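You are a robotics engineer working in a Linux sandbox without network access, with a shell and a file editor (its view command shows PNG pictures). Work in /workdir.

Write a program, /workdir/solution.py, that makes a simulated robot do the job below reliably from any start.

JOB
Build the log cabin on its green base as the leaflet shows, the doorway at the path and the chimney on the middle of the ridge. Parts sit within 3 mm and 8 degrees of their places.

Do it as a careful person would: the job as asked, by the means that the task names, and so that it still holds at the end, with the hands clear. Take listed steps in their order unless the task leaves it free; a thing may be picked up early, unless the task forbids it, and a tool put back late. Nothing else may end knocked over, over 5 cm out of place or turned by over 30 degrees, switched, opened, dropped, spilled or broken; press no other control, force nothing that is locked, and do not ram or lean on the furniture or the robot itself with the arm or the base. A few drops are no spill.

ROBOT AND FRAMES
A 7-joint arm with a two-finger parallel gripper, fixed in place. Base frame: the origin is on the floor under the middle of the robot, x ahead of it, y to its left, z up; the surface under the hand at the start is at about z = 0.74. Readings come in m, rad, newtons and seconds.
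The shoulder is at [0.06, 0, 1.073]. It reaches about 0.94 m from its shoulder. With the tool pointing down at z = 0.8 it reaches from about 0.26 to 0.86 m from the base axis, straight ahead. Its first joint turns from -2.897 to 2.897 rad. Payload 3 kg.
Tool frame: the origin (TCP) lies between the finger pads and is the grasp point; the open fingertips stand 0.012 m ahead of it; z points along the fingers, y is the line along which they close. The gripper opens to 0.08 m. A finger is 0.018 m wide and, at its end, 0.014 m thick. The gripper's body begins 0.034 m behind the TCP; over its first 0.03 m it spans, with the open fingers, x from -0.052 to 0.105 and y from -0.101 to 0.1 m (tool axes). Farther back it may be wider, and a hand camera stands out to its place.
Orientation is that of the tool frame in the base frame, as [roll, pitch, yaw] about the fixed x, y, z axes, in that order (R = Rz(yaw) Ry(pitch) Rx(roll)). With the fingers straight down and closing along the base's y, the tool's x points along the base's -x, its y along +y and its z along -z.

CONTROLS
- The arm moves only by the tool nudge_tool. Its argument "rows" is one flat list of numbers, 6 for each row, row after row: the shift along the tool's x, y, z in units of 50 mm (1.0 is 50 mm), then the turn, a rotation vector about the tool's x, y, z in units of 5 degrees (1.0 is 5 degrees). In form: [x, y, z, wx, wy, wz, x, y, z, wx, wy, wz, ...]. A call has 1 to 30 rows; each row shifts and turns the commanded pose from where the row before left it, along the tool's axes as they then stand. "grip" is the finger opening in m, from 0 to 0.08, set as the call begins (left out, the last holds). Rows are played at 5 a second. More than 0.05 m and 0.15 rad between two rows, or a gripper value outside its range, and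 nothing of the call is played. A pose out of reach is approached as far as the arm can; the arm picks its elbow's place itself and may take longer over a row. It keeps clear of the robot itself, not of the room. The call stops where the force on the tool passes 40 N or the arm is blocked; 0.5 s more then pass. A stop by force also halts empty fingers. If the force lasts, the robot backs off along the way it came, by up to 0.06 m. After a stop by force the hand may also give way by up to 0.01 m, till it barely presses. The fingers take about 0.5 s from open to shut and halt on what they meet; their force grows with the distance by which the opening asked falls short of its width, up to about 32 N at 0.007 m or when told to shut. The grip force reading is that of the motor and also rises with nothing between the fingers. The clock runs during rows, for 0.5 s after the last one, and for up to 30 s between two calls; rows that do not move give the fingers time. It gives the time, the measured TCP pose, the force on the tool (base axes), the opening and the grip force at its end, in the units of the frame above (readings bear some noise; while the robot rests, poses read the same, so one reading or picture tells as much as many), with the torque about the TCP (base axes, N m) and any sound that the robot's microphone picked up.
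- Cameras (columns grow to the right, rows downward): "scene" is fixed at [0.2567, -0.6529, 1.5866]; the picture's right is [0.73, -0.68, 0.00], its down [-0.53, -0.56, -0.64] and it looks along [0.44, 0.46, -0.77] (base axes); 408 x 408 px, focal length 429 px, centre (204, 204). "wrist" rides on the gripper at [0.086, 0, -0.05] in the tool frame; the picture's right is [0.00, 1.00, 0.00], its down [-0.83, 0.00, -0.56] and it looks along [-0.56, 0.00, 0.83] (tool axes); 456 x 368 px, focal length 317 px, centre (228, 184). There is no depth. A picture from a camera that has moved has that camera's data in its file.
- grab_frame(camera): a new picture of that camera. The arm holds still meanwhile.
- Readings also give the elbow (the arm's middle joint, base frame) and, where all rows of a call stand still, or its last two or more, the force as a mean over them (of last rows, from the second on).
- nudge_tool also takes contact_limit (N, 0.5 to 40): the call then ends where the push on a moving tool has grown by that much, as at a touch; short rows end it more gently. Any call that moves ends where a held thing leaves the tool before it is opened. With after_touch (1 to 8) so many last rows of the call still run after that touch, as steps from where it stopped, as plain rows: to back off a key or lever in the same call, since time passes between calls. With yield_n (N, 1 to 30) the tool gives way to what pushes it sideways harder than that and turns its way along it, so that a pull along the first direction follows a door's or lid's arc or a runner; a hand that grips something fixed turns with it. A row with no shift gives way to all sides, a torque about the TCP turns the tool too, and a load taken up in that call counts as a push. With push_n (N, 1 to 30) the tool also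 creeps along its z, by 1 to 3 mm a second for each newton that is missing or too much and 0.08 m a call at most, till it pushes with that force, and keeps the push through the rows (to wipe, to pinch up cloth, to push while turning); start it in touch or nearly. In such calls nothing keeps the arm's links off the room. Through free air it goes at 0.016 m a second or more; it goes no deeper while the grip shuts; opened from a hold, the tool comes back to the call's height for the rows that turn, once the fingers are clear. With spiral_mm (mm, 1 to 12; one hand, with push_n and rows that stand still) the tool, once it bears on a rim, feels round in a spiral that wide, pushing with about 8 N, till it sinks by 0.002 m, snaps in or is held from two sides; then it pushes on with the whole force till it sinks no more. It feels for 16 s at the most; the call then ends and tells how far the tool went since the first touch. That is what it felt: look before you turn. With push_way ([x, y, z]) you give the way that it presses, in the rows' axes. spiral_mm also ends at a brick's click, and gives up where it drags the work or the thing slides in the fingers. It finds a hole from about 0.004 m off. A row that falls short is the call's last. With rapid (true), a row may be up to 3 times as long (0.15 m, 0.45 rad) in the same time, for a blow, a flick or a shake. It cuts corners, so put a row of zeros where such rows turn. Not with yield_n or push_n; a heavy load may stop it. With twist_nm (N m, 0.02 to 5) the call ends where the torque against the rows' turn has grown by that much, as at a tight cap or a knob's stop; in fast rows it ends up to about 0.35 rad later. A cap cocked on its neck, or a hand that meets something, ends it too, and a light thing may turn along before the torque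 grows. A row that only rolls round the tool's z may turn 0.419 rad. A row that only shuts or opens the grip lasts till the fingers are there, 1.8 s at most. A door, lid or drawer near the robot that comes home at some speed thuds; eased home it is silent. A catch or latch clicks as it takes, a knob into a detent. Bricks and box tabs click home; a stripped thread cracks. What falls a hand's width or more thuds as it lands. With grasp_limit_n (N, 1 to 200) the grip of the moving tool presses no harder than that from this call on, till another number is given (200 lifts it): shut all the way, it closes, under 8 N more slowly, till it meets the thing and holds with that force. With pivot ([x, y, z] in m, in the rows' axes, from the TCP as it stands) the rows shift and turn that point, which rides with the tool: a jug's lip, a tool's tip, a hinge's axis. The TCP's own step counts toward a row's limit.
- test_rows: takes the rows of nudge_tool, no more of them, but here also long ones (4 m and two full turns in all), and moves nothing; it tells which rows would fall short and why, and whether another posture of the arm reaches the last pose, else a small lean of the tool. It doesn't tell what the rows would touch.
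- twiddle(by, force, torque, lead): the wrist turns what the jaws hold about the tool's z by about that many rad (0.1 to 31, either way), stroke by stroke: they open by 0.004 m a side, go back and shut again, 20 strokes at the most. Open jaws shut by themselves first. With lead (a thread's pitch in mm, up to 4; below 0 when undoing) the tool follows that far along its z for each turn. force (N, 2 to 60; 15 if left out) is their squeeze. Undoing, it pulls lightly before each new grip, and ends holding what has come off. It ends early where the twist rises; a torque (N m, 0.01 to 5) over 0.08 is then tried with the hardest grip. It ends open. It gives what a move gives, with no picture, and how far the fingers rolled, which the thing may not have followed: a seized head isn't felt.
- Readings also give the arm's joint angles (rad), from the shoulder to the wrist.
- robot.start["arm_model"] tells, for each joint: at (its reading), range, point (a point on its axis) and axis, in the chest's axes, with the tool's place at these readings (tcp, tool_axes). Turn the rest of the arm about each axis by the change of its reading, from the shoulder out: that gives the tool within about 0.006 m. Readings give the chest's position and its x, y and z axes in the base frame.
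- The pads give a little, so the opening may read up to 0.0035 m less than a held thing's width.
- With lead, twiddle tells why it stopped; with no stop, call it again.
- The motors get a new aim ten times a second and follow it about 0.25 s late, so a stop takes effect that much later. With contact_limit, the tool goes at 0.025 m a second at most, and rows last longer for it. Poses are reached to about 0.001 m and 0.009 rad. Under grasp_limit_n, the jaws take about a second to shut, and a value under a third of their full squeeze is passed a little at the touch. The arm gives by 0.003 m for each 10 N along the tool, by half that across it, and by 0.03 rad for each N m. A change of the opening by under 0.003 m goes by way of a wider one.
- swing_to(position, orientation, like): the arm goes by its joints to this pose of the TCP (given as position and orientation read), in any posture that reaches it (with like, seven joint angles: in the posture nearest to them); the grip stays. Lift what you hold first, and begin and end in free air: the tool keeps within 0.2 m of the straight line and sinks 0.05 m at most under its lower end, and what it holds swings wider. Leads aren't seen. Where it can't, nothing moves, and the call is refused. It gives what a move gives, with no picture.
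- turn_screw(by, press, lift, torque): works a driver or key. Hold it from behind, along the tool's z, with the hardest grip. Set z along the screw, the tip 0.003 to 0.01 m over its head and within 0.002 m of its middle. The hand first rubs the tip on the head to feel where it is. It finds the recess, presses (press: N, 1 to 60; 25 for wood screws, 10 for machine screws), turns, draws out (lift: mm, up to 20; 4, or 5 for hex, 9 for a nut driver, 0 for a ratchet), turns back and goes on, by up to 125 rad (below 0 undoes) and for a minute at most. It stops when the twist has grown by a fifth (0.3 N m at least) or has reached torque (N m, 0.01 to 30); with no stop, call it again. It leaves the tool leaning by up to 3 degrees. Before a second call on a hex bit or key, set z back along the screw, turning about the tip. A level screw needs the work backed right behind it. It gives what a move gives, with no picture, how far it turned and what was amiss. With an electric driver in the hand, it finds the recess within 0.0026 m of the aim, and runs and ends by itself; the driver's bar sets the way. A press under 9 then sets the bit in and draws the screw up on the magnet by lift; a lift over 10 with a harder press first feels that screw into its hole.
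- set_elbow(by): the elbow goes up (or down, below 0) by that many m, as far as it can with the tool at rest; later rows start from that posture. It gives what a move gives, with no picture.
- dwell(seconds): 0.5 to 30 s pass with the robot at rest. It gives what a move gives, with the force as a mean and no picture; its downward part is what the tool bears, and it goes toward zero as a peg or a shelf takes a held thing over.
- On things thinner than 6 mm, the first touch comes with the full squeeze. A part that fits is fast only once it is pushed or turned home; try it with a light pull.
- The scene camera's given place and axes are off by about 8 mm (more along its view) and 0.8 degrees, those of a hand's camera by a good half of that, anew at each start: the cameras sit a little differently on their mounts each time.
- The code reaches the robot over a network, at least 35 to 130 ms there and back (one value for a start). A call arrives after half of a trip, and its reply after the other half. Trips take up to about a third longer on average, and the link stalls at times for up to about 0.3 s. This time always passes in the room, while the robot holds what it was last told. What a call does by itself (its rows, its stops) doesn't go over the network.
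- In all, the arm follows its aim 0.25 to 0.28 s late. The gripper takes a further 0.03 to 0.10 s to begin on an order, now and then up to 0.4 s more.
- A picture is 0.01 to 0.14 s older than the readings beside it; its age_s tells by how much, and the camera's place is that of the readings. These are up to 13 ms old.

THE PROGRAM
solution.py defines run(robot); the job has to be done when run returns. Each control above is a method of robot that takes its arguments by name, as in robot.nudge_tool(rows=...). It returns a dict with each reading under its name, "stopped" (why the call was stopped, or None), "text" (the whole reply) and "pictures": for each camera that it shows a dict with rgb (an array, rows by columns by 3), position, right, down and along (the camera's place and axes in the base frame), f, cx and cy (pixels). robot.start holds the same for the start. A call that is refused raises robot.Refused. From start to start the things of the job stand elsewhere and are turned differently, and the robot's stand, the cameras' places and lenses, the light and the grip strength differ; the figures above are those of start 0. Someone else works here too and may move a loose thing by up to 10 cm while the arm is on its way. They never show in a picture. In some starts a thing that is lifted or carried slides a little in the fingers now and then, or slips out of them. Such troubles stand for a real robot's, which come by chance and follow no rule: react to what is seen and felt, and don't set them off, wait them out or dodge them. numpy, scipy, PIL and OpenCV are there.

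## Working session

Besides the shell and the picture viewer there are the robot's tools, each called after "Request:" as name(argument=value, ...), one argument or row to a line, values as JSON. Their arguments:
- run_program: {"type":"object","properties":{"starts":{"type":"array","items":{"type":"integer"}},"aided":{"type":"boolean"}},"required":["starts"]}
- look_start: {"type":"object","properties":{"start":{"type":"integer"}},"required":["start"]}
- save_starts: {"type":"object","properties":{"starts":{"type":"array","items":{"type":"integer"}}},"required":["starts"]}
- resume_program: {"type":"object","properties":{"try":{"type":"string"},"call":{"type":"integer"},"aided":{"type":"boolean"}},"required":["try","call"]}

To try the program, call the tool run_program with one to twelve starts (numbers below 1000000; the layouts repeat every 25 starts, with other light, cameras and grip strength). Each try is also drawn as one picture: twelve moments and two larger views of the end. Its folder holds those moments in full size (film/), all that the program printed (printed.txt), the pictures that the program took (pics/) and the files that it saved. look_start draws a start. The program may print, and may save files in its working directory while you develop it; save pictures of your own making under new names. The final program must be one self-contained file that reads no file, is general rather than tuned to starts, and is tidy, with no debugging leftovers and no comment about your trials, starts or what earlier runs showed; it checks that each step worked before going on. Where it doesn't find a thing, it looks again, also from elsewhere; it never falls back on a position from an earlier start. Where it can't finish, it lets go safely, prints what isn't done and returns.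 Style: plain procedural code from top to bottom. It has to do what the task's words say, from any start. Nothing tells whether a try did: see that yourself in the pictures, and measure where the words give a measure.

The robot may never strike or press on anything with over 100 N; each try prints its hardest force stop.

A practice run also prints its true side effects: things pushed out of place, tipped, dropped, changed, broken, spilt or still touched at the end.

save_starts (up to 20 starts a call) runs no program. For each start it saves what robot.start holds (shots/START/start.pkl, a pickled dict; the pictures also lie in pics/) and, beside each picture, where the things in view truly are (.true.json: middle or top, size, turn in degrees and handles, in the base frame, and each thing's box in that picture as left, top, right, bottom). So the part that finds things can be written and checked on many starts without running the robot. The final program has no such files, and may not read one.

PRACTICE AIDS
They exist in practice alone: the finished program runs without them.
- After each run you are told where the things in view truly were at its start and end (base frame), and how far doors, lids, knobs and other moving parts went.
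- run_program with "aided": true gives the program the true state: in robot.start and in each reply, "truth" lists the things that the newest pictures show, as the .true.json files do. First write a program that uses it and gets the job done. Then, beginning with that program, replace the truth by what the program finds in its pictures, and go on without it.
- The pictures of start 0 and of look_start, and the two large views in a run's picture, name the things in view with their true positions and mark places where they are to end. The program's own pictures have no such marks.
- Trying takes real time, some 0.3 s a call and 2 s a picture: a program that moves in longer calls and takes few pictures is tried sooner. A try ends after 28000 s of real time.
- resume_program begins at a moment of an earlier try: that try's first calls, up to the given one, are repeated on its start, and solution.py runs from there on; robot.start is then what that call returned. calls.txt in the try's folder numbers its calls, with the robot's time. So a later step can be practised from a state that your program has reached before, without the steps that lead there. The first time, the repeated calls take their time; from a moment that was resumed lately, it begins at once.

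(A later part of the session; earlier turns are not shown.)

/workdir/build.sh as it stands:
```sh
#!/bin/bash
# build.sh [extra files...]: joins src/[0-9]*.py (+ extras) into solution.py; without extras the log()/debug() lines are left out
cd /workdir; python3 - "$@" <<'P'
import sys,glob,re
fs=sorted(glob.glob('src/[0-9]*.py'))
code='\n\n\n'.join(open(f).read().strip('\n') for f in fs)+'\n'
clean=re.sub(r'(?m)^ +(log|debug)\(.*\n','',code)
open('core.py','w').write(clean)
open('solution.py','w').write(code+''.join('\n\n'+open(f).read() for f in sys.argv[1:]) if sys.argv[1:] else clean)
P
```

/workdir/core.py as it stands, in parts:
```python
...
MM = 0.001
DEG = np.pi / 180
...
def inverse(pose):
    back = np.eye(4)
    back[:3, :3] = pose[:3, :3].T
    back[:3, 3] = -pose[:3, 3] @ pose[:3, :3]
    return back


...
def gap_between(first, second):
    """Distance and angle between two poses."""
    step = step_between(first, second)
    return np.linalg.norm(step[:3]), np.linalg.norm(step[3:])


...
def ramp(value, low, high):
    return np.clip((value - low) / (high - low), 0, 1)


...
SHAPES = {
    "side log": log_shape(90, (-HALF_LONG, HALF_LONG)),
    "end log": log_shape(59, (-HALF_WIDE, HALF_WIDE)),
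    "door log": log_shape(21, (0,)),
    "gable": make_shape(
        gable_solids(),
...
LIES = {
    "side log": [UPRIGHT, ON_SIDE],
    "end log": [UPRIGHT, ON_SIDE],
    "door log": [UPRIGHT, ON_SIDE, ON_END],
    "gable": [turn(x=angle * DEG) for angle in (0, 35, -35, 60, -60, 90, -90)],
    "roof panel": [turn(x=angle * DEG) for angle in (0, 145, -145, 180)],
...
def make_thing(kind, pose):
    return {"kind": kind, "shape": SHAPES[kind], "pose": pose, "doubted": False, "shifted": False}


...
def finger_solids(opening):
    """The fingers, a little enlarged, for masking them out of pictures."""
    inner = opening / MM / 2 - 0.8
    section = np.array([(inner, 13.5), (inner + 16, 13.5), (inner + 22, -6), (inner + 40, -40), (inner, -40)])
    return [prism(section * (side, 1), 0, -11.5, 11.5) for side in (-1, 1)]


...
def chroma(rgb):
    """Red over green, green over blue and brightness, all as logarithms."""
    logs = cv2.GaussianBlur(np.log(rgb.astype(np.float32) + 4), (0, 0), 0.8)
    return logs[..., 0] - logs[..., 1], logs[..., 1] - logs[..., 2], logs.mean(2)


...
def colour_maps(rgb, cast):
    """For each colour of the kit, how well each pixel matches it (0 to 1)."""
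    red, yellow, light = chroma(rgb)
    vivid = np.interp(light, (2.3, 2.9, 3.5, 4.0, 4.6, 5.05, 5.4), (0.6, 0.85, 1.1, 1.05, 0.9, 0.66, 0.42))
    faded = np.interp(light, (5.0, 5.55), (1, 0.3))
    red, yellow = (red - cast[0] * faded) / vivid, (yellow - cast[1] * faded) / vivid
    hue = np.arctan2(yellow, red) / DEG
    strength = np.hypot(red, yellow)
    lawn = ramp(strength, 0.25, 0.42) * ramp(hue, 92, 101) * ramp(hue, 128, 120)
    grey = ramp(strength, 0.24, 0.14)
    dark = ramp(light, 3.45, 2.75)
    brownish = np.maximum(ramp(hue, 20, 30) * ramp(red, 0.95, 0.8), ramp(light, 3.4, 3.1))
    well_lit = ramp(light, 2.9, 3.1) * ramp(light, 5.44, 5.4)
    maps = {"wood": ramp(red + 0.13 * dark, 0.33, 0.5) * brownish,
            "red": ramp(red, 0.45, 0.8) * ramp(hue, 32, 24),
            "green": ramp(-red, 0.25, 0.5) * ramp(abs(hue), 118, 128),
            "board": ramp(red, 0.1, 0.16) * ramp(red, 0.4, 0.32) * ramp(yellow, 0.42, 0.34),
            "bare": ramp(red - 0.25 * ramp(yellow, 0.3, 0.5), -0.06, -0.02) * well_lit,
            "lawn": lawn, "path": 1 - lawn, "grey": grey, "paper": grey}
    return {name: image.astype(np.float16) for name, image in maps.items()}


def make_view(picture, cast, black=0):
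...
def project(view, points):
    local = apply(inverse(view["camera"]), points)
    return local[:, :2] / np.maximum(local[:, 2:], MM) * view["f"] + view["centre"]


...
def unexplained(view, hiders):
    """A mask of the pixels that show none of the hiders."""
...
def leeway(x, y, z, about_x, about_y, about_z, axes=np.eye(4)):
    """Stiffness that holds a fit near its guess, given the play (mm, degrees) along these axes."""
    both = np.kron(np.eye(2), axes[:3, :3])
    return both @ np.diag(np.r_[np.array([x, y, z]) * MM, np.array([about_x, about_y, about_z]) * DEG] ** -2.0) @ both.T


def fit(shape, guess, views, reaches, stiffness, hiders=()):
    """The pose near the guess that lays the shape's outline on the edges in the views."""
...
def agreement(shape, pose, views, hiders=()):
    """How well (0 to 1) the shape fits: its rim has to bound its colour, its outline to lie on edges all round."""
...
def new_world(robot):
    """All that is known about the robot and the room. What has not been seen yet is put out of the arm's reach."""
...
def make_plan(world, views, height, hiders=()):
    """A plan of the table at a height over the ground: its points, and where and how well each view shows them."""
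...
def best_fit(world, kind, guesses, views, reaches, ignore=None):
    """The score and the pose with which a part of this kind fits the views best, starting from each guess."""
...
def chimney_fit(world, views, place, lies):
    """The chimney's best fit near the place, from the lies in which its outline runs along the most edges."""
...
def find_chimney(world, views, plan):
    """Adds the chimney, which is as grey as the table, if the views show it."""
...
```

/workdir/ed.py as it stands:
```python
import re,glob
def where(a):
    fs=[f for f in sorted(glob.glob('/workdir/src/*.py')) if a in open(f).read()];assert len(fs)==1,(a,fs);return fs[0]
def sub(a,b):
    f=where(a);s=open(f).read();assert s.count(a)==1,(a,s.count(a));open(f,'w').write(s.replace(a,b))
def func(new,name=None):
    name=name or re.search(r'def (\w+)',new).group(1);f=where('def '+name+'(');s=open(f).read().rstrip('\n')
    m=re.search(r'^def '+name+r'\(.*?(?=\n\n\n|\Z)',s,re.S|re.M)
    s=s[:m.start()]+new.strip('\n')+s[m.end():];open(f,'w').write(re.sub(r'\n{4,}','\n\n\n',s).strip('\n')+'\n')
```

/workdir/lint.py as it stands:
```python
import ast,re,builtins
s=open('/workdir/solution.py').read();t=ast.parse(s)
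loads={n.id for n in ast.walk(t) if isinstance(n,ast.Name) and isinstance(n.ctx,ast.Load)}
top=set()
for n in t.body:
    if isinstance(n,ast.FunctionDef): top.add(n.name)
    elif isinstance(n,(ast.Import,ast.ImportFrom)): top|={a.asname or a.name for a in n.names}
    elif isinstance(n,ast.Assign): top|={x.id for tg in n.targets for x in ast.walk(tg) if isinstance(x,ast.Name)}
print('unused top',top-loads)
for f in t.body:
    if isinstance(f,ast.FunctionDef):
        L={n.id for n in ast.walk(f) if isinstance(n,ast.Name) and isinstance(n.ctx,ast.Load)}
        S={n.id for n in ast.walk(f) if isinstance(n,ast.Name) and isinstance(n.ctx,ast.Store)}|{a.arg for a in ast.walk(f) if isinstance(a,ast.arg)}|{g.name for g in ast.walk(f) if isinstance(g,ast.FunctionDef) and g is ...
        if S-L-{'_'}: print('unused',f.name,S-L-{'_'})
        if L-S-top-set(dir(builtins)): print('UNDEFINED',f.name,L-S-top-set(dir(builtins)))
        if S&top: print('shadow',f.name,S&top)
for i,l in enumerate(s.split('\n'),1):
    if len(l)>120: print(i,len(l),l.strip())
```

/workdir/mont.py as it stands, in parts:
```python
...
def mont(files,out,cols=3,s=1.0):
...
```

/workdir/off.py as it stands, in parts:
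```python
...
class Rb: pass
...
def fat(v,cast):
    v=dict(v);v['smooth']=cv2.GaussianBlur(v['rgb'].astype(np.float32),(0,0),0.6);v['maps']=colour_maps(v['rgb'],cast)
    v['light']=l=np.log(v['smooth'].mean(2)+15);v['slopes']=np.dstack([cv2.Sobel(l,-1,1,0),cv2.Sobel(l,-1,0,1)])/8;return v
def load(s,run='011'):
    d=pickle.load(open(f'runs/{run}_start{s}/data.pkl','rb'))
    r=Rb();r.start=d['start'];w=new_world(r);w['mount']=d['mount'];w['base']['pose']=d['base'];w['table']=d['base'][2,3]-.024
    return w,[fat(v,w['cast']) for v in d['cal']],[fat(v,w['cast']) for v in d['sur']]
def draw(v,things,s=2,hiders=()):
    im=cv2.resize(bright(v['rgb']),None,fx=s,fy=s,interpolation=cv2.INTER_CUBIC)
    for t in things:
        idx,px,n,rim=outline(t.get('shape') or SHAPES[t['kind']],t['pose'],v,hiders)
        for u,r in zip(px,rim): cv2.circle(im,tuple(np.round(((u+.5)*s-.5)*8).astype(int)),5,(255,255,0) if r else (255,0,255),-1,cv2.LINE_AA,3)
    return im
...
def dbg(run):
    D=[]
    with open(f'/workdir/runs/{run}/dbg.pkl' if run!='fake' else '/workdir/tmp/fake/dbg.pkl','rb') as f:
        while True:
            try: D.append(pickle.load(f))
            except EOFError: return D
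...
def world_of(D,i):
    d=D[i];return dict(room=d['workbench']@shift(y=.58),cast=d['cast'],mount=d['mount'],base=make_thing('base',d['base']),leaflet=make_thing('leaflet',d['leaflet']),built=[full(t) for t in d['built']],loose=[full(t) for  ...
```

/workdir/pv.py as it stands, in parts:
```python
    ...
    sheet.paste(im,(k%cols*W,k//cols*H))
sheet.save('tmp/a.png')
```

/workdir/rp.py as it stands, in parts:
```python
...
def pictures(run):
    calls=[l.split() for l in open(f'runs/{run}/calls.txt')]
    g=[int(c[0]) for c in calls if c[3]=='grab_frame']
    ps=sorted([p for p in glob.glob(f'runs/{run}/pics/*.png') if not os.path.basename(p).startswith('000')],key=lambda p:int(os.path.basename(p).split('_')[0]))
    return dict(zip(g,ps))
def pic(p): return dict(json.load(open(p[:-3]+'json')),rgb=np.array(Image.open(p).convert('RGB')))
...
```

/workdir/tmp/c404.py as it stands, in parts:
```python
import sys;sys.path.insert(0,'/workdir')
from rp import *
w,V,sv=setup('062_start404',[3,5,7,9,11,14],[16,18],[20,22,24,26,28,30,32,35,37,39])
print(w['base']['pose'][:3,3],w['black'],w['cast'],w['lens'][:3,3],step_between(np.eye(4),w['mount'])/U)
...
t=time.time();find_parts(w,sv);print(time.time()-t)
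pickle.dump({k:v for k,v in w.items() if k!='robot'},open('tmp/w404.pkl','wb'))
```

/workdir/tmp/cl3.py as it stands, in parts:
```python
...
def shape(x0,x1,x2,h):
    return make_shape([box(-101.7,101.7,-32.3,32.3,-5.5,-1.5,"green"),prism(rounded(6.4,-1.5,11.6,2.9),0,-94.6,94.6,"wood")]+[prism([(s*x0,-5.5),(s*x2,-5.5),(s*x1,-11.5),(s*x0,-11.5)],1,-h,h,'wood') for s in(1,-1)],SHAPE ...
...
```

```bash
cd /workdir && cat > tmp/c404b.py <<'P'
import sys;sys.path.insert(0,'/workdir')
from rp import *
w=pickle.load(open('tmp/w404.pkl','rb'));m=pictures('062_start404')
st=pickle.load(open('shots/4/start.pkl','rb'));r=Rb();r.start=st;w['lens']=new_world(r)['lens']
def V(c,opening=0.08):
    v=make_view(pic(m[c]),w['cast'],w['black']);v['camera']=v['nominal']@w['mount'];v['tool']=v['nominal']@inverse(w['lens'])
    v['fingers']=[(finger_solids(opening),v['tool'])];return v
groups=[[20,22,24,26,28,30,32,35,37,39],[43,45,47,49,51,53,56,59,61,63],[65,67],[65,67,69],[65,67,69,72],[74,76],[74,76,78],[246,248],[246,248,250,253],[636,638],[636,638,640,643],[668,670],[668,670,672,675],[707,709],[720,722],[733,735],[738]]
ims=[]
for g in groups:
    vs=[V(c) for c in g]
    ww=dict(w,loose=[p for p in w['loose'] if g[0]<600])
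    s,p=chimney_fit(ww,vs,np.array([.503,-.399,.76]),LIES['chimney'][:1])
    print(g,round(s,2),p[:3,3]/MM,[round(agreement(SHAPES['chimney'],p,[v]),2) for v in vs])
    v=min(vs,key=lambda v:np.linalg.norm(project(v,p[None,:3,3])-v['centre']))
    u=project(v,p[None,:3,3])[0].astype(int)
    if 40<u[0]<416 and 40<u[1]<328:
        a=draw(v,[make_thing('chimney',p)],3)[3*u[1]-120:3*u[1]+120,3*u[0]-120:3*u[0]+120]
        b=cv2.resize(np.dstack([np.uint8(255*v['maps']['grey'][u[1]-40:u[1]+40,u[0]-40:u[0]+40])]*3),(240,240))
        cv2.putText(a,f'{g[0]} {s:.2f}',(3,14),0,.5,(255,255,255),1)
        ims.append(np.hstack([a,b]))
mont(ims,'tmp/a.png',3,1)
P
timeout 300 python3 tmp/c404b.py; grep -h 'miss chimney\|seen chimney' runs/05[4-9]*/log.txt runs/06[01]*/log.txt | awk '{print $1,$NF}' | sort | uniq -c | awk '{printf "%s %s:%s  ",$2,$3,$1}'
```

```text
[20, 22, 24, 26, 28, 30, 32, 35, 37, 39] 0.67 [ 502.59 -398.75  770.41] [np.float64(0.0), np.float64(0.0), np.float64(0.0), np.float64(0.0), np.float64(0.0), np.float64(0.68), np.float64(0.64), np.float64(0.73), np.float64(0.48), np.float64(0.0)]
[43, 45, 47, 49, 51, 53, 56, 59, 61, 63] 0.48 [ 502.23 -399.18  770.55] [np.float64(0.0), np.float64(0.0), np.float64(0.0), np.float64(0.0), np.float64(0.0), np.float64(0.5), np.float64(0.51), np.float64(0.5), np.float64(0.07), np.float64(0.0)]
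[65, 67] 0.62 [ 502.66 -399.33  769.9 ] [np.float64(0.66), np.float64(0.61)]
[65, 67, 69] 0.54 [ 502.49 -399.32  770.28] [np.float64(0.65), np.float64(0.58), np.float64(0.46)]
[65, 67, 69, 72] 0.5 [ 502.5  -399.29  770.31] [np.float64(0.65), np.float64(0.58), np.float64(0.46), np.float64(0.45)]
[74, 76] 0.0 [ 503.   -399.    770.33] [np.float64(0.0), np.float64(0.0)]
[74, 76, 78] 0.0 [ 503.   -399.    770.33] [np.float64(0.0), np.float64(0.0), np.float64(0.0)]
[246, 248] 0.62 [ 502.99 -399.31  769.54] [np.float64(0.64), np.float64(0.62)]
[246, 248, 250, 253] 0.49 [ 502.71 -399.37  770.34] [np.float64(0.62), np.float64(0.57), np.float64(0.44), np.float64(0.44)]
[636, 638] 0.32 [ 503.05 -399.16  770.22] [np.float64(0.0), np.float64(0.32)]
[636, 638, 640, 643] 0.34 [ 501.85 -399.05  770.41] [np.float64(0.0), np.float64(0.29), np.float64(0.03), np.float64(0.47)]
[668, 670] 0.65 [ 502.54 -399.25  769.86] [np.float64(0.72), np.float64(0.63)]
[668, 670, 672, 675] 0.53 [ 502.42 -399.19  770.19] [np.float64(0.7), np.float64(0.61), np.float64(0.46), np.float64(0.46)]
[707, 709] 0.47 [ 503.02 -398.47  769.43] [np.float64(0.4), np.float64(0.46)]
[720, 722] 0.0 [ 503.   -399.    770.33] [np.float64(0.0), np.float64(0.0)]
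[733, 735] 0.6 [ 503.5  -398.98  770.17] [np.float64(0.59), np.float64(0.0)]
[738] 0.0 [ 503.   -399.    770.33] [np.float64(0.0)]
miss 0.4:2  miss 0.41:1  miss 0.43:2  miss 0.46:1  miss 0.51:1  miss 0.52:1  miss 0.54:1  miss 0.62:1  miss 0.72:1  seen 0.75:2  seen 0.76:2  seen 0.78:1  seen 0.79:3  seen 0.8:4  seen 0.81:3  seen 0.82:1  seen 0.83:7  seen 0.84:3  seen 0.85:2  ~ -0.0:1  ~ 0.0:17  ~ 0.01:5  ~ 0.02:1  ~ 0.03:2  ~ 0.04:6  ~ 0.05:2  ~ 0.06:8  ~ 0.07:4  ~ 0.08:8  ~ 0.09:1  ~ 0.1:4  ~ 0.11:6  ~ 0.12:8  ~ 0.13:8  ~ 0.14:5  ~ 0.15:7  ~ 0.16:10  ~ 0.17:3  ~ 0.18:4  ~ 0.19:4  ~ 0.2:3  ~ 0.22:4  ~ 0.24:1  ~ 0.25:2  ~ 0.26:3  ~ 0.27:3  ~ 0.28:3  ~ 0.3:2  ~ 0.31:4  ~ 0.33:2  ~ 0.4:1  ~ 0.73:1  ~ 0.74:1  ~ 0.75:1  ~ 0.77:2  ~ 0.78:2  ~ 0.79:4  ~ 0.8:4  ~ 0.81:5  ~ 0.82:7  ~ 0.83:9  ~ 0.84:14  ~ 0.85:7  ~ 0.86:13  ~ 0.87:2  ~ 0.88:1  
```

View /workdir/tmp/a.png

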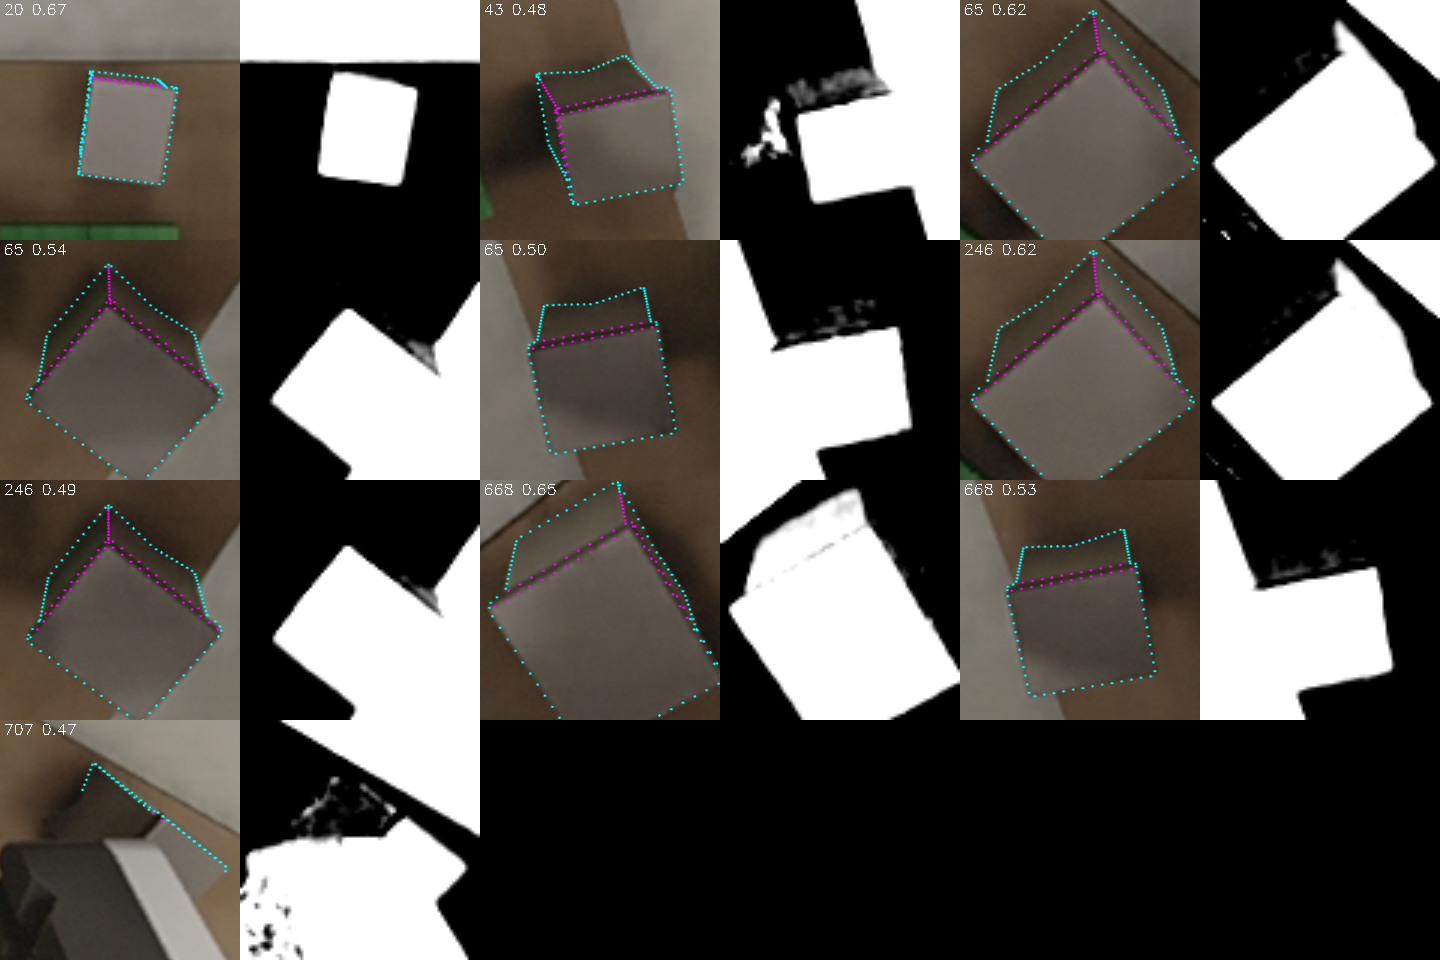

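```bash
cd /workdir && grep -n '"grey"\|"paper"' src/*.py | cut -c1-170; cat > tmp/c404c.py <<'P'
import sys;sys.path.insert(0,'/workdir')
from rp import *
w=pickle.load(open('tmp/w404.pkl','rb'));m=pictures('062_start404')
def V(c):
    v=make_view(pic(m[c]),w['cast'],w['black']);v['camera']=v['nominal']@w['mount'];return v
vs=[V(c) for c in (65,67,69,72)]
s,p=chimney_fit(w,vs,np.array([.503,-.399,.76]),LIES['chimney'][:1])
S=SHAPES['chimney']['solids']
for v in vs+[V(53),V(56),V(672),V(675)]:
    red, yellow, light = chroma(v['rgb']);cast=w['cast']
    vivid = np.interp(light, (2.3, 2.9, 3.5, 4.0, 4.6, 5.05, 5.4), (0.6, 0.85, 1.1, 1.05, 0.9, 0.66, 0.42))
    red, yellow = (red - cast[0]) / vivid, (yellow - cast[1]) / vivid
    allm=1-unexplained(v,[(S,p)]);top=1-unexplained(v,[(S[:1],p)])
    wall=cv2.erode(allm,np.ones((9,9)))&(1-top);ring=cv2.dilate(allm,np.ones((5,5)))&(1-allm)&cv2.dilate(wall,np.ones((17,17)))
    for n,k in(('wall',wall),('ring',ring),('top',cv2.erode(top,np.ones((9,9))))):
        k=k>0
        if k.any(): print(n,'red',np.percentile(red[k],(10,50,90)),'yel',np.percentile(yellow[k],(10,50,90)),'str',np.percentile(np.hypot(red,yellow)[k],(10,50,90)),'light',np.percentile(light[k],(10,50,90)))
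P
timeout 300 python3 tmp/c404c.py
```

```text
src/10_kit.py:208:        [box(-13.4, 13.4, -15.1, 15.1, 16.7, 21.5, "grey")]
src/10_kit.py:209:        + [prism([(0, -13.4), (y, -21.5), (y, 16.7), (0, 16.7)], 0, -11.9, 11.9, "grey")
src/10_kit.py:219:        [prism([(0, 0), (2, 0), (150, 259), (148, 260)], 1, -210, 210, "paper")],
src/30_see.py:45:            "lawn": lawn, "path": 1 - lawn, "grey": grey, "paper": grey}
src/30_see.py:178:    beyond = np.minimum(match[:, 8:-2], match[:, 10:]) * np.where(shape["colours"][index] == "grey", 0.6, 1)[:, None]
src/50_find.py:53:    grey = plan_map(make_plan(world, views, 0), [view["maps"]["grey"] for view in views])
src/50_find.py:213:    return ramp(fine, 0.015, 0.08) * cv2.erode(np.float32(view["maps"]["grey"]) * mask, np.ones((3, 3)))
wall red [0.06 0.07 0.09] yel [0.1  0.11 0.13] str [0.13 0.13 0.15] light [3.58 3.71 3.8 ]
ring red [0.23 0.27 0.33] yel [0.23 0.26 0.33] str [0.34 0.37 0.47] light [3.05 3.42 3.52]
top red [0.05 0.07 0.09] yel [0.03 0.06 0.07] str [0.06 0.09 0.11] light [3.59 3.76 4.02]
wall red [0.13 0.16 0.18] yel [0.15 0.2  0.22] str [0.21 0.25 0.28] light [3.24 3.32 3.41]
ring red [0.24 0.27 0.31] yel [0.24 0.27 0.31] str [0.35 0.38 0.44] light [3.17 3.33 3.57]
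top red [0.04 0.05 0.07] yel [0.01 0.03 0.06] str [0.05 0.06 0.08] light [3.93 4.02 4.16]
wall red [-0.02  0.12  0.2 ] yel [0.18 0.26 0.43] str [0.25 0.31 0.43] light [2.67 2.91 3.11]
ring red [0.04 0.3  0.36] yel [0.03 0.28 0.33] str [0.04 0.42 0.46] light [2.84 3.07 4.3 ]
top red [0.05 0.07 0.08] yel [0.03 0.05 0.06] str [0.06 0.08 0.09] light [3.69 3.8  4.02]
wall red [0.15 0.16 0.19] yel [0.15 0.19 0.22] str [0.22 0.25 0.27] light [3.01 3.16 3.25]
ring red [0.21 0.3  0.34] yel [0.19 0.25 0.29] str [0.3  0.39 0.43] light [2.81 3.01 3.65]
top red [0.06 0.07 0.09] yel [0.03 0.05 0.07] str [0.08 0.09 0.1 ] light [3.41 3.55 3.81]
wall red [0.05 0.07 0.15] yel [0.1  0.12 0.15] str [0.12 0.14 0.22] light [3.55 3.7  3.8 ]
ring red [0.19 0.22 0.28] yel [0.21 0.27 0.3 ] str [0.29 0.35 0.4 ] light [3.29 3.7  3.9 ]
top red [0.04 0.05 0.05] yel [0.   0.01 0.02] str [0.04 0.05 0.06] light [4.33 4.37 4.4 ]
wall red [0.1  0.16 0.19] yel [0.16 0.21 0.25] str [0.19 0.27 0.31] light [2.88 3.1  3.25]
ring red [0.21 0.26 0.36] yel [0.23 0.28 0.35] str [0.33 0.38 0.5 ] light [2.74 3.63 3.99]
top red [0.04 0.05 0.07] yel [0.02 0.03 0.05] str [0.05 0.06 0.08] light [3.95 4.28 4.3 ]
wall red [0.13 0.17 0.25] yel [0.17 0.22 0.27] str [0.22 0.29 0.36] light [2.75 3.06 3.25]
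ring red [0.02 0.33 0.36] yel [0.02 0.27 0.31] str [0.03 0.43 0.46] light [2.83 3.04 4.4 ]
top red [0.05 0.07 0.08] yel [0.02 0.04 0.06] str [0.06 0.08 0.09] light [3.72 3.82 4.06]
wall red [0.12 0.15 0.17] yel [0.17 0.2  0.22] str [0.23 0.25 0.27] light [3.17 3.32 3.46]
ring red [0.17 0.29 0.33] yel [0.14 0.23 0.27] str [0.23 0.38 0.41] light [2.92 3.1  3.81]
top red [0.06 0.07 0.09] yel [0.03 0.05 0.06] str [0.08 0.09 0.1 ] light [3.49 3.62 3.81]
```

```bash
cd /workdir && cp core.py tmp/core_062.py && python3 - <<'P'
from ed import *
sub('''16.7, 21.5, "grey")]''','''16.7, 21.5, "stone")]''')
sub('''-11.9, 11.9, "grey")''','''-11.9, 11.9, "stone")''')
sub('''    well_lit = ramp(light, 2.9, 3.1)''','''    shaded_grey = ramp(light, 3.7, 3.4) * ramp(abs(red), 0.27, 0.2) * ramp(abs(yellow), 0.45, 0.35)
    well_lit = ramp(light, 2.9, 3.1)''')
sub('''"grey": grey, "paper": grey}''','''"grey": grey, "paper": grey, "stone": np.maximum(grey, shaded_grey)}''')
sub('''np.where(shape["colours"][index] == "grey", 0.6, 1)''','''np.where(shape["colours"][index] == "stone", 0.6, 1)''')
P
./build.sh; cp solution.py tmp/solution_new.py; cp tmp/solution_062.py solution.py; awk 'length>120' tmp/solution_new.py
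cat > tmp/chim.py <<'P'
import sys,os;os.environ['OMP_NUM_THREADS']='1';sys.path.insert(0,'/workdir')
from off import *
import core
cv2.setNumThreads(1)
for run in sys.argv[1:]:
    D=dbg(run);i=[k for k,d in enumerate(D) if d['tag']=='survey'][0]
    w=world_of(D,i);vs=[fat(v,w['cast']) for v in D[i]['view'][:10]]
    true=[p for p in w['loose'] if p['kind']=='chimney'];w['loose']=[p for p in w['loose'] if p['kind']!='chimney']
    olds=[dict(v,maps=dict(v['maps'],stone=v['maps']['grey'])) for v in vs]
    out=[]
    def np_(world,kind,score,pose,views):
        o=best_fit(world,kind,[pose],olds,(3,2))[0]
        t=true and gap_between(true[0]['pose'],pose)[0]<3*MM
        out.append('%s%.2f>%.2f'%('T' if t else '',o,score)+('(%d)'%(gap_between(true[0]['pose'],pose)[1]/DEG) if t else ''));return False
    core.note_part=np_
    find_chimney(w,vs,make_plan(w,vs,10*MM,[w['workbench']]))
    cl=[]
    for k,d in enumerate(D):
        if d['tag'] in('close','hold','check') and d['part'] and d['part']['kind']=='chimney':
            v=fat(d['view'],w['cast']);o=dict(v,maps=dict(v['maps'],stone=v['maps']['grey']));p=d['part']['pose'];S=SHAPES['chimney']
            a,b=(fit(S,p,[x],(8,5,3,2),leeway(5,5,.5,1,1,5,inverse(p))) for x in(o,v))
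            cl.append('%s %.2f>%.2f %.1f'%(d['tag'][:2],agreement(S,a,[o]),agreement(S,b,[v]),gap_between(a,b)[0]/MM))
    print(run[-3:],'L%d'%np.mean([v['rgb'].mean() for v in vs]),' '.join(out),'|',' '.join(cl),flush=True)
P
A=$(cd runs; ls -d 061_* | tr '\n' ' '); B=$(cd runs; ls -d 060_* | head -10| tr '\n' ' ')
(timeout 420 python3 tmp/chim.py $A > tmp/ca.txt 2>&1 &) ; sed -i "s/\['grey'\]/['stone']/; s/,\[round(agreement.*$/)/" tmp/c404b.py; timeout 100 python3 tmp/c404b.py;  timeout 330 python3 tmp/chim.py $B; cat tmp/ca.txt
```

```text
[20, 22, 24, 26, 28, 30, 32, 35, 37, 39] 0.77 [ 502.58 -398.81  770.44]
[43, 45, 47, 49, 51, 53, 56, 59, 61, 63] 0.78 [ 502.28 -399.02  770.53]
[65, 67] 0.76 [ 502.53 -399.23  770.08]
[65, 67, 69] 0.76 [ 502.5  -399.21  770.28]
[65, 67, 69, 72] 0.76 [ 502.44 -399.24  770.42]
[74, 76] 0.0 [ 503.   -399.    770.33]
[74, 76, 78] 0.0 [ 503.   -399.    770.33]
[246, 248] 0.77 [ 502.98 -399.2   769.53]
[246, 248, 250, 253] 0.76 [ 502.68 -399.25  770.4 ]
[636, 638] 0.71 [ 502.78 -398.65  769.92]
[636, 638, 640, 643] 0.61 [ 502.41 -399.21  770.94]
[668, 670] 0.78 [ 502.52 -399.2   769.86]
[668, 670, 672, 675] 0.78 [ 502.43 -399.12  770.24]
[707, 709] 0.83 [ 503.15 -398.32  769.2 ]
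[720, 722] 0.0 [ 503.   -399.    770.33]
[733, 735] 0.82 [ 503.6  -398.68  769.8 ]
[738] 0.0 [ 503.   -399.    770.33]
296 L68 T0.78>0.77(0) 0.07>0.11 0.24>0.26 0.38>0.37 0.13>0.13 0.16>0.16 | cl 0.92>0.92 0.0 cl 0.83>0.84 0.0 cl 0.81>0.81 0.0 ho 0.92>0.93 0.0 ch 0.73>0.83 0.0
297 L81 T0.81>0.81(0) 0.12>0.12 0.02>0.17 0.04>0.06 0.08>0.15 0.30>0.30 | cl 0.85>0.85 0.0 cl 0.91>0.91 0.0 ho 0.85>0.85 0.0 ch 0.81>0.82 0.0
298 L96 0.32>0.31 T0.82>0.84(0) 0.14>0.13 0.26>0.25 0.13>0.14 0.29>0.31 | cl 0.91>0.91 0.1 cl 0.91>0.92 0.0 ho 0.90>0.91 0.0 ch 0.86>0.90 0.0
299 L84 T0.74>0.75(0) 0.38>0.40 0.29>0.28 0.24>0.35 0.24>0.22 0.43>0.39 | cl 0.88>0.89 0.0 cl 0.92>0.91 0.0 ho 0.87>0.89 0.0 ch 0.80>0.88 0.1
300 L91 T0.83>0.83(0) 0.24>0.24 0.07>0.07 0.03>0.03 0.37>0.35 0.19>0.20 | cl 0.90>0.90 0.0 cl 0.91>0.92 0.0 ho 0.91>0.91 0.0 ch 0.78>0.86 0.2 ch 0.75>0.81 0.1
302 L76 T0.86>0.86(0) 0.55>0.53 0.29>0.32 0.18>0.18 0.16>0.21 0.09>0.11 | cl 0.69>0.69 0.0 cl 0.75>0.75 0.0 ho 0.75>0.75 0.1 ho 0.75>0.75 0.0 cl 0.91>0.91 0.0 cl 0.91>0.91 0.0 ho 0.89>0.88 0.0 ch 0.76>0.80 0.0
304 L59 T0.80>0.81(0) 0.28>0.32 0.19>0.23 0.22>0.24 0.12>0.23 0.18>0.18 | cl 0.90>0.90 0.0 cl 0.83>0.83 0.0 ho 0.92>0.92 0.0 ch 0.73>0.80 0.1
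307 L84 T0.86>0.86(0) 0.15>0.15 0.17>0.13 0.15>0.18 0.17>0.19 0.11>0.12 | cl 0.80>0.80 0.0 cl 0.84>0.84 0.0 ho 0.82>0.82 0.0 ho 0.81>0.77 0.0 cl 0.72>0.72 0.0 cl 0.69>0.70 0.0 ho 0.92>0.92 0.0 ch 0.77>0.80 0.0
309 L90 T0.80>0.81(0) 0.14>0.14 0.11>0.12 0.23>0.22 0.15>0.16 0.46>0.44 | cl 0.89>0.90 0.0 cl 0.82>0.82 0.0 ho 0.89>0.86 0.0 ch 0.56>0.81 0.0
310 L84 T0.84>0.85(0) 0.26>0.26 0.05>0.13 0.20>0.19 0.27>0.29 0.17>0.19 | cl 0.75>0.76 0.0 cl 0.72>0.76 0.0 ho 0.77>0.77 0.0 ch 0.68>0.74 0.0 ch 0.44>0.74 0.2 ch 0.70>0.86 0.1 cl 0.90>0.93 0.0 cl 0.92>0.93 0.0 ho 0.87>0.87 0.0 ch 0.71>0.81 0.0
327 L88 T0.85>0.86(0) 0.28>0.29 0.30>0.31 0.24>0.25 0.17>0.16 0.02>0.11 | cl 0.84>0.84 0.0 cl 0.87>0.88 0.0 ho 0.88>0.88 0.0 ho 0.92>0.92 0.0 cl 0.86>0.86 0.0 cl 0.93>0.93 0.0 ho 0.91>0.92 0.0 ch 0.77>0.83 0.1
329 L81 T0.83>0.83(0) 0.20>0.22 0.23>0.23 0.36>0.35 0.17>0.17 0.18>0.21 | cl 0.92>0.92 0.0 cl 0.91>0.91 0.0 ho 0.92>0.92 0.0 ch 0.84>0.85 0.0
332 L88 T0.84>0.85(0) 0.19>0.23 0.33>0.35 0.18>0.17 0.36>0.36 0.15>0.16 | cl 0.81>0.82 0.0 cl 0.82>0.83 0.0 ho 0.83>0.83 0.0 ho 0.76>0.84 0.0 cl 0.88>0.90 0.0 cl 0.85>0.86 0.0 ho 0.91>0.91 0.0 ch 0.75>0.83 0.1
334 L81 T0.80>0.80(0) 0.13>0.14 0.13>0.14 0.16>0.16 0.14>0.14 0.48>0.44 | cl 0.26>0.26 0.0 cl 0.91>0.91 0.0 cl 0.93>0.93 0.0 ho 0.93>0.93 0.0 ch 0.81>0.84 0.1
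335 L73 T0.83>0.85(0) 0.03>0.07 0.29>0.28 0.06>0.13 0.33>0.34 0.02>0.07 | cl 0.91>0.92 0.0 cl 0.79>0.81 0.0 ho 0.93>0.92 0.0 ch 0.73>0.79 0.0
336 L79 T0.84>0.84(0) 0.15>0.23 0.13>0.13 0.24>0.24 0.19>0.19 0.27>0.23 | cl 0.87>0.86 0.0 cl 0.74>0.74 0.0 ho 0.93>0.93 0.0 ch 0.84>0.87 0.1
337 L84 T0.84>0.83(0) 0.31>0.30 0.26>0.26 0.10>0.11 0.09>0.12 0.24>0.25 | cl 0.93>0.93 0.0 cl 0.87>0.87 0.0 ho 0.92>0.92 0.0 ch 0.85>0.88 0.0
341 L97 T0.83>0.83(0) 0.26>0.26 0.17>0.23 0.31>0.31 0.18>0.16 0.10>0.13 | cl 0.73>0.75 0.0 cl 0.70>0.70 0.0 ho 0.76>0.76 0.1 ho 0.77>0.77 0.0 cl 0.87>0.87 0.0 cl 0.87>0.87 0.0 ho 0.87>0.84 0.0 ch 0.56>0.79 0.1
346 L78 T0.84>0.84(0) 0.25>0.22 0.32>0.31 0.22>0.21 0.13>0.17 0.42>0.42 | cl 0.91>0.91 0.0 cl 0.91>0.91 0.0 ho 0.93>0.93 0.0 ho 0.90>0.92 0.1 ho 0.90>0.91 0.0 ch 0.87>0.89 0.0
347 L79 T0.82>0.82(0) 0.09>0.09 0.12>0.15 0.18>0.17 0.29>0.33 0.13>0.16 | cl 0.81>0.81 0.0 cl 0.91>0.91 0.0 ho 0.91>0.90 0.0 ch 0.82>0.85 0.0
349 L77 T0.78>0.78(0) 0.32>0.41 0.36>0.37 0.43>0.42 0.25>0.24 0.22>0.17 | cl 0.93>0.93 0.0 cl 0.93>0.93 0.0 ho 0.93>0.93 0.0 ch 0.87>0.89 0.0
354 L111 T0.74>0.79(0) 0.21>0.22 0.22>0.22 0.14>0.12 0.21>0.21 0.19>0.18 | cl 0.93>0.93 0.0 cl 0.91>0.91 0.0 ho 0.92>0.91 0.0 ch 0.67>0.74 0.1
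```

```bash
cd /workdir && ./build.sh && python3 lint.py; diff solution.py tmp/solution_062.py; cp -r src tmp/src_063
```

```text
unused top {'run'}
UNDEFINED run {'refusal'}
208,209c208,209
<         [box(-13.4, 13.4, -15.1, 15.1, 16.7, 21.5, "stone")]
<         + [prism([(0, -13.4), (y, -21.5), (y, 16.7), (0, 16.7)], 0, -11.9, 11.9, "stone")
---
>         [box(-13.4, 13.4, -15.1, 15.1, 16.7, 21.5, "grey")]
>         + [prism([(0, -13.4), (y, -21.5), (y, 16.7), (0, 16.7)], 0, -11.9, 11.9, "grey")
559d558
<     shaded_grey = ramp(light, 3.7, 3.4) * ramp(abs(red), 0.27, 0.2) * ramp(abs(yellow), 0.45, 0.35)
566c565
<             "lawn": lawn, "path": 1 - lawn, "grey": grey, "paper": grey, "stone": np.maximum(grey, shaded_grey)}
---
>             "lawn": lawn, "path": 1 - lawn, "grey": grey, "paper": grey}
699c698
<     beyond = np.minimum(match[:, 8:-2], match[:, 10:]) * np.where(shape["colours"][index] == "stone", 0.6, 1)[:, None]
---
>     beyond = np.minimum(match[:, 8:-2], match[:, 10:]) * np.where(shape["colours"][index] == "grey", 0.6, 1)[:, None]
```

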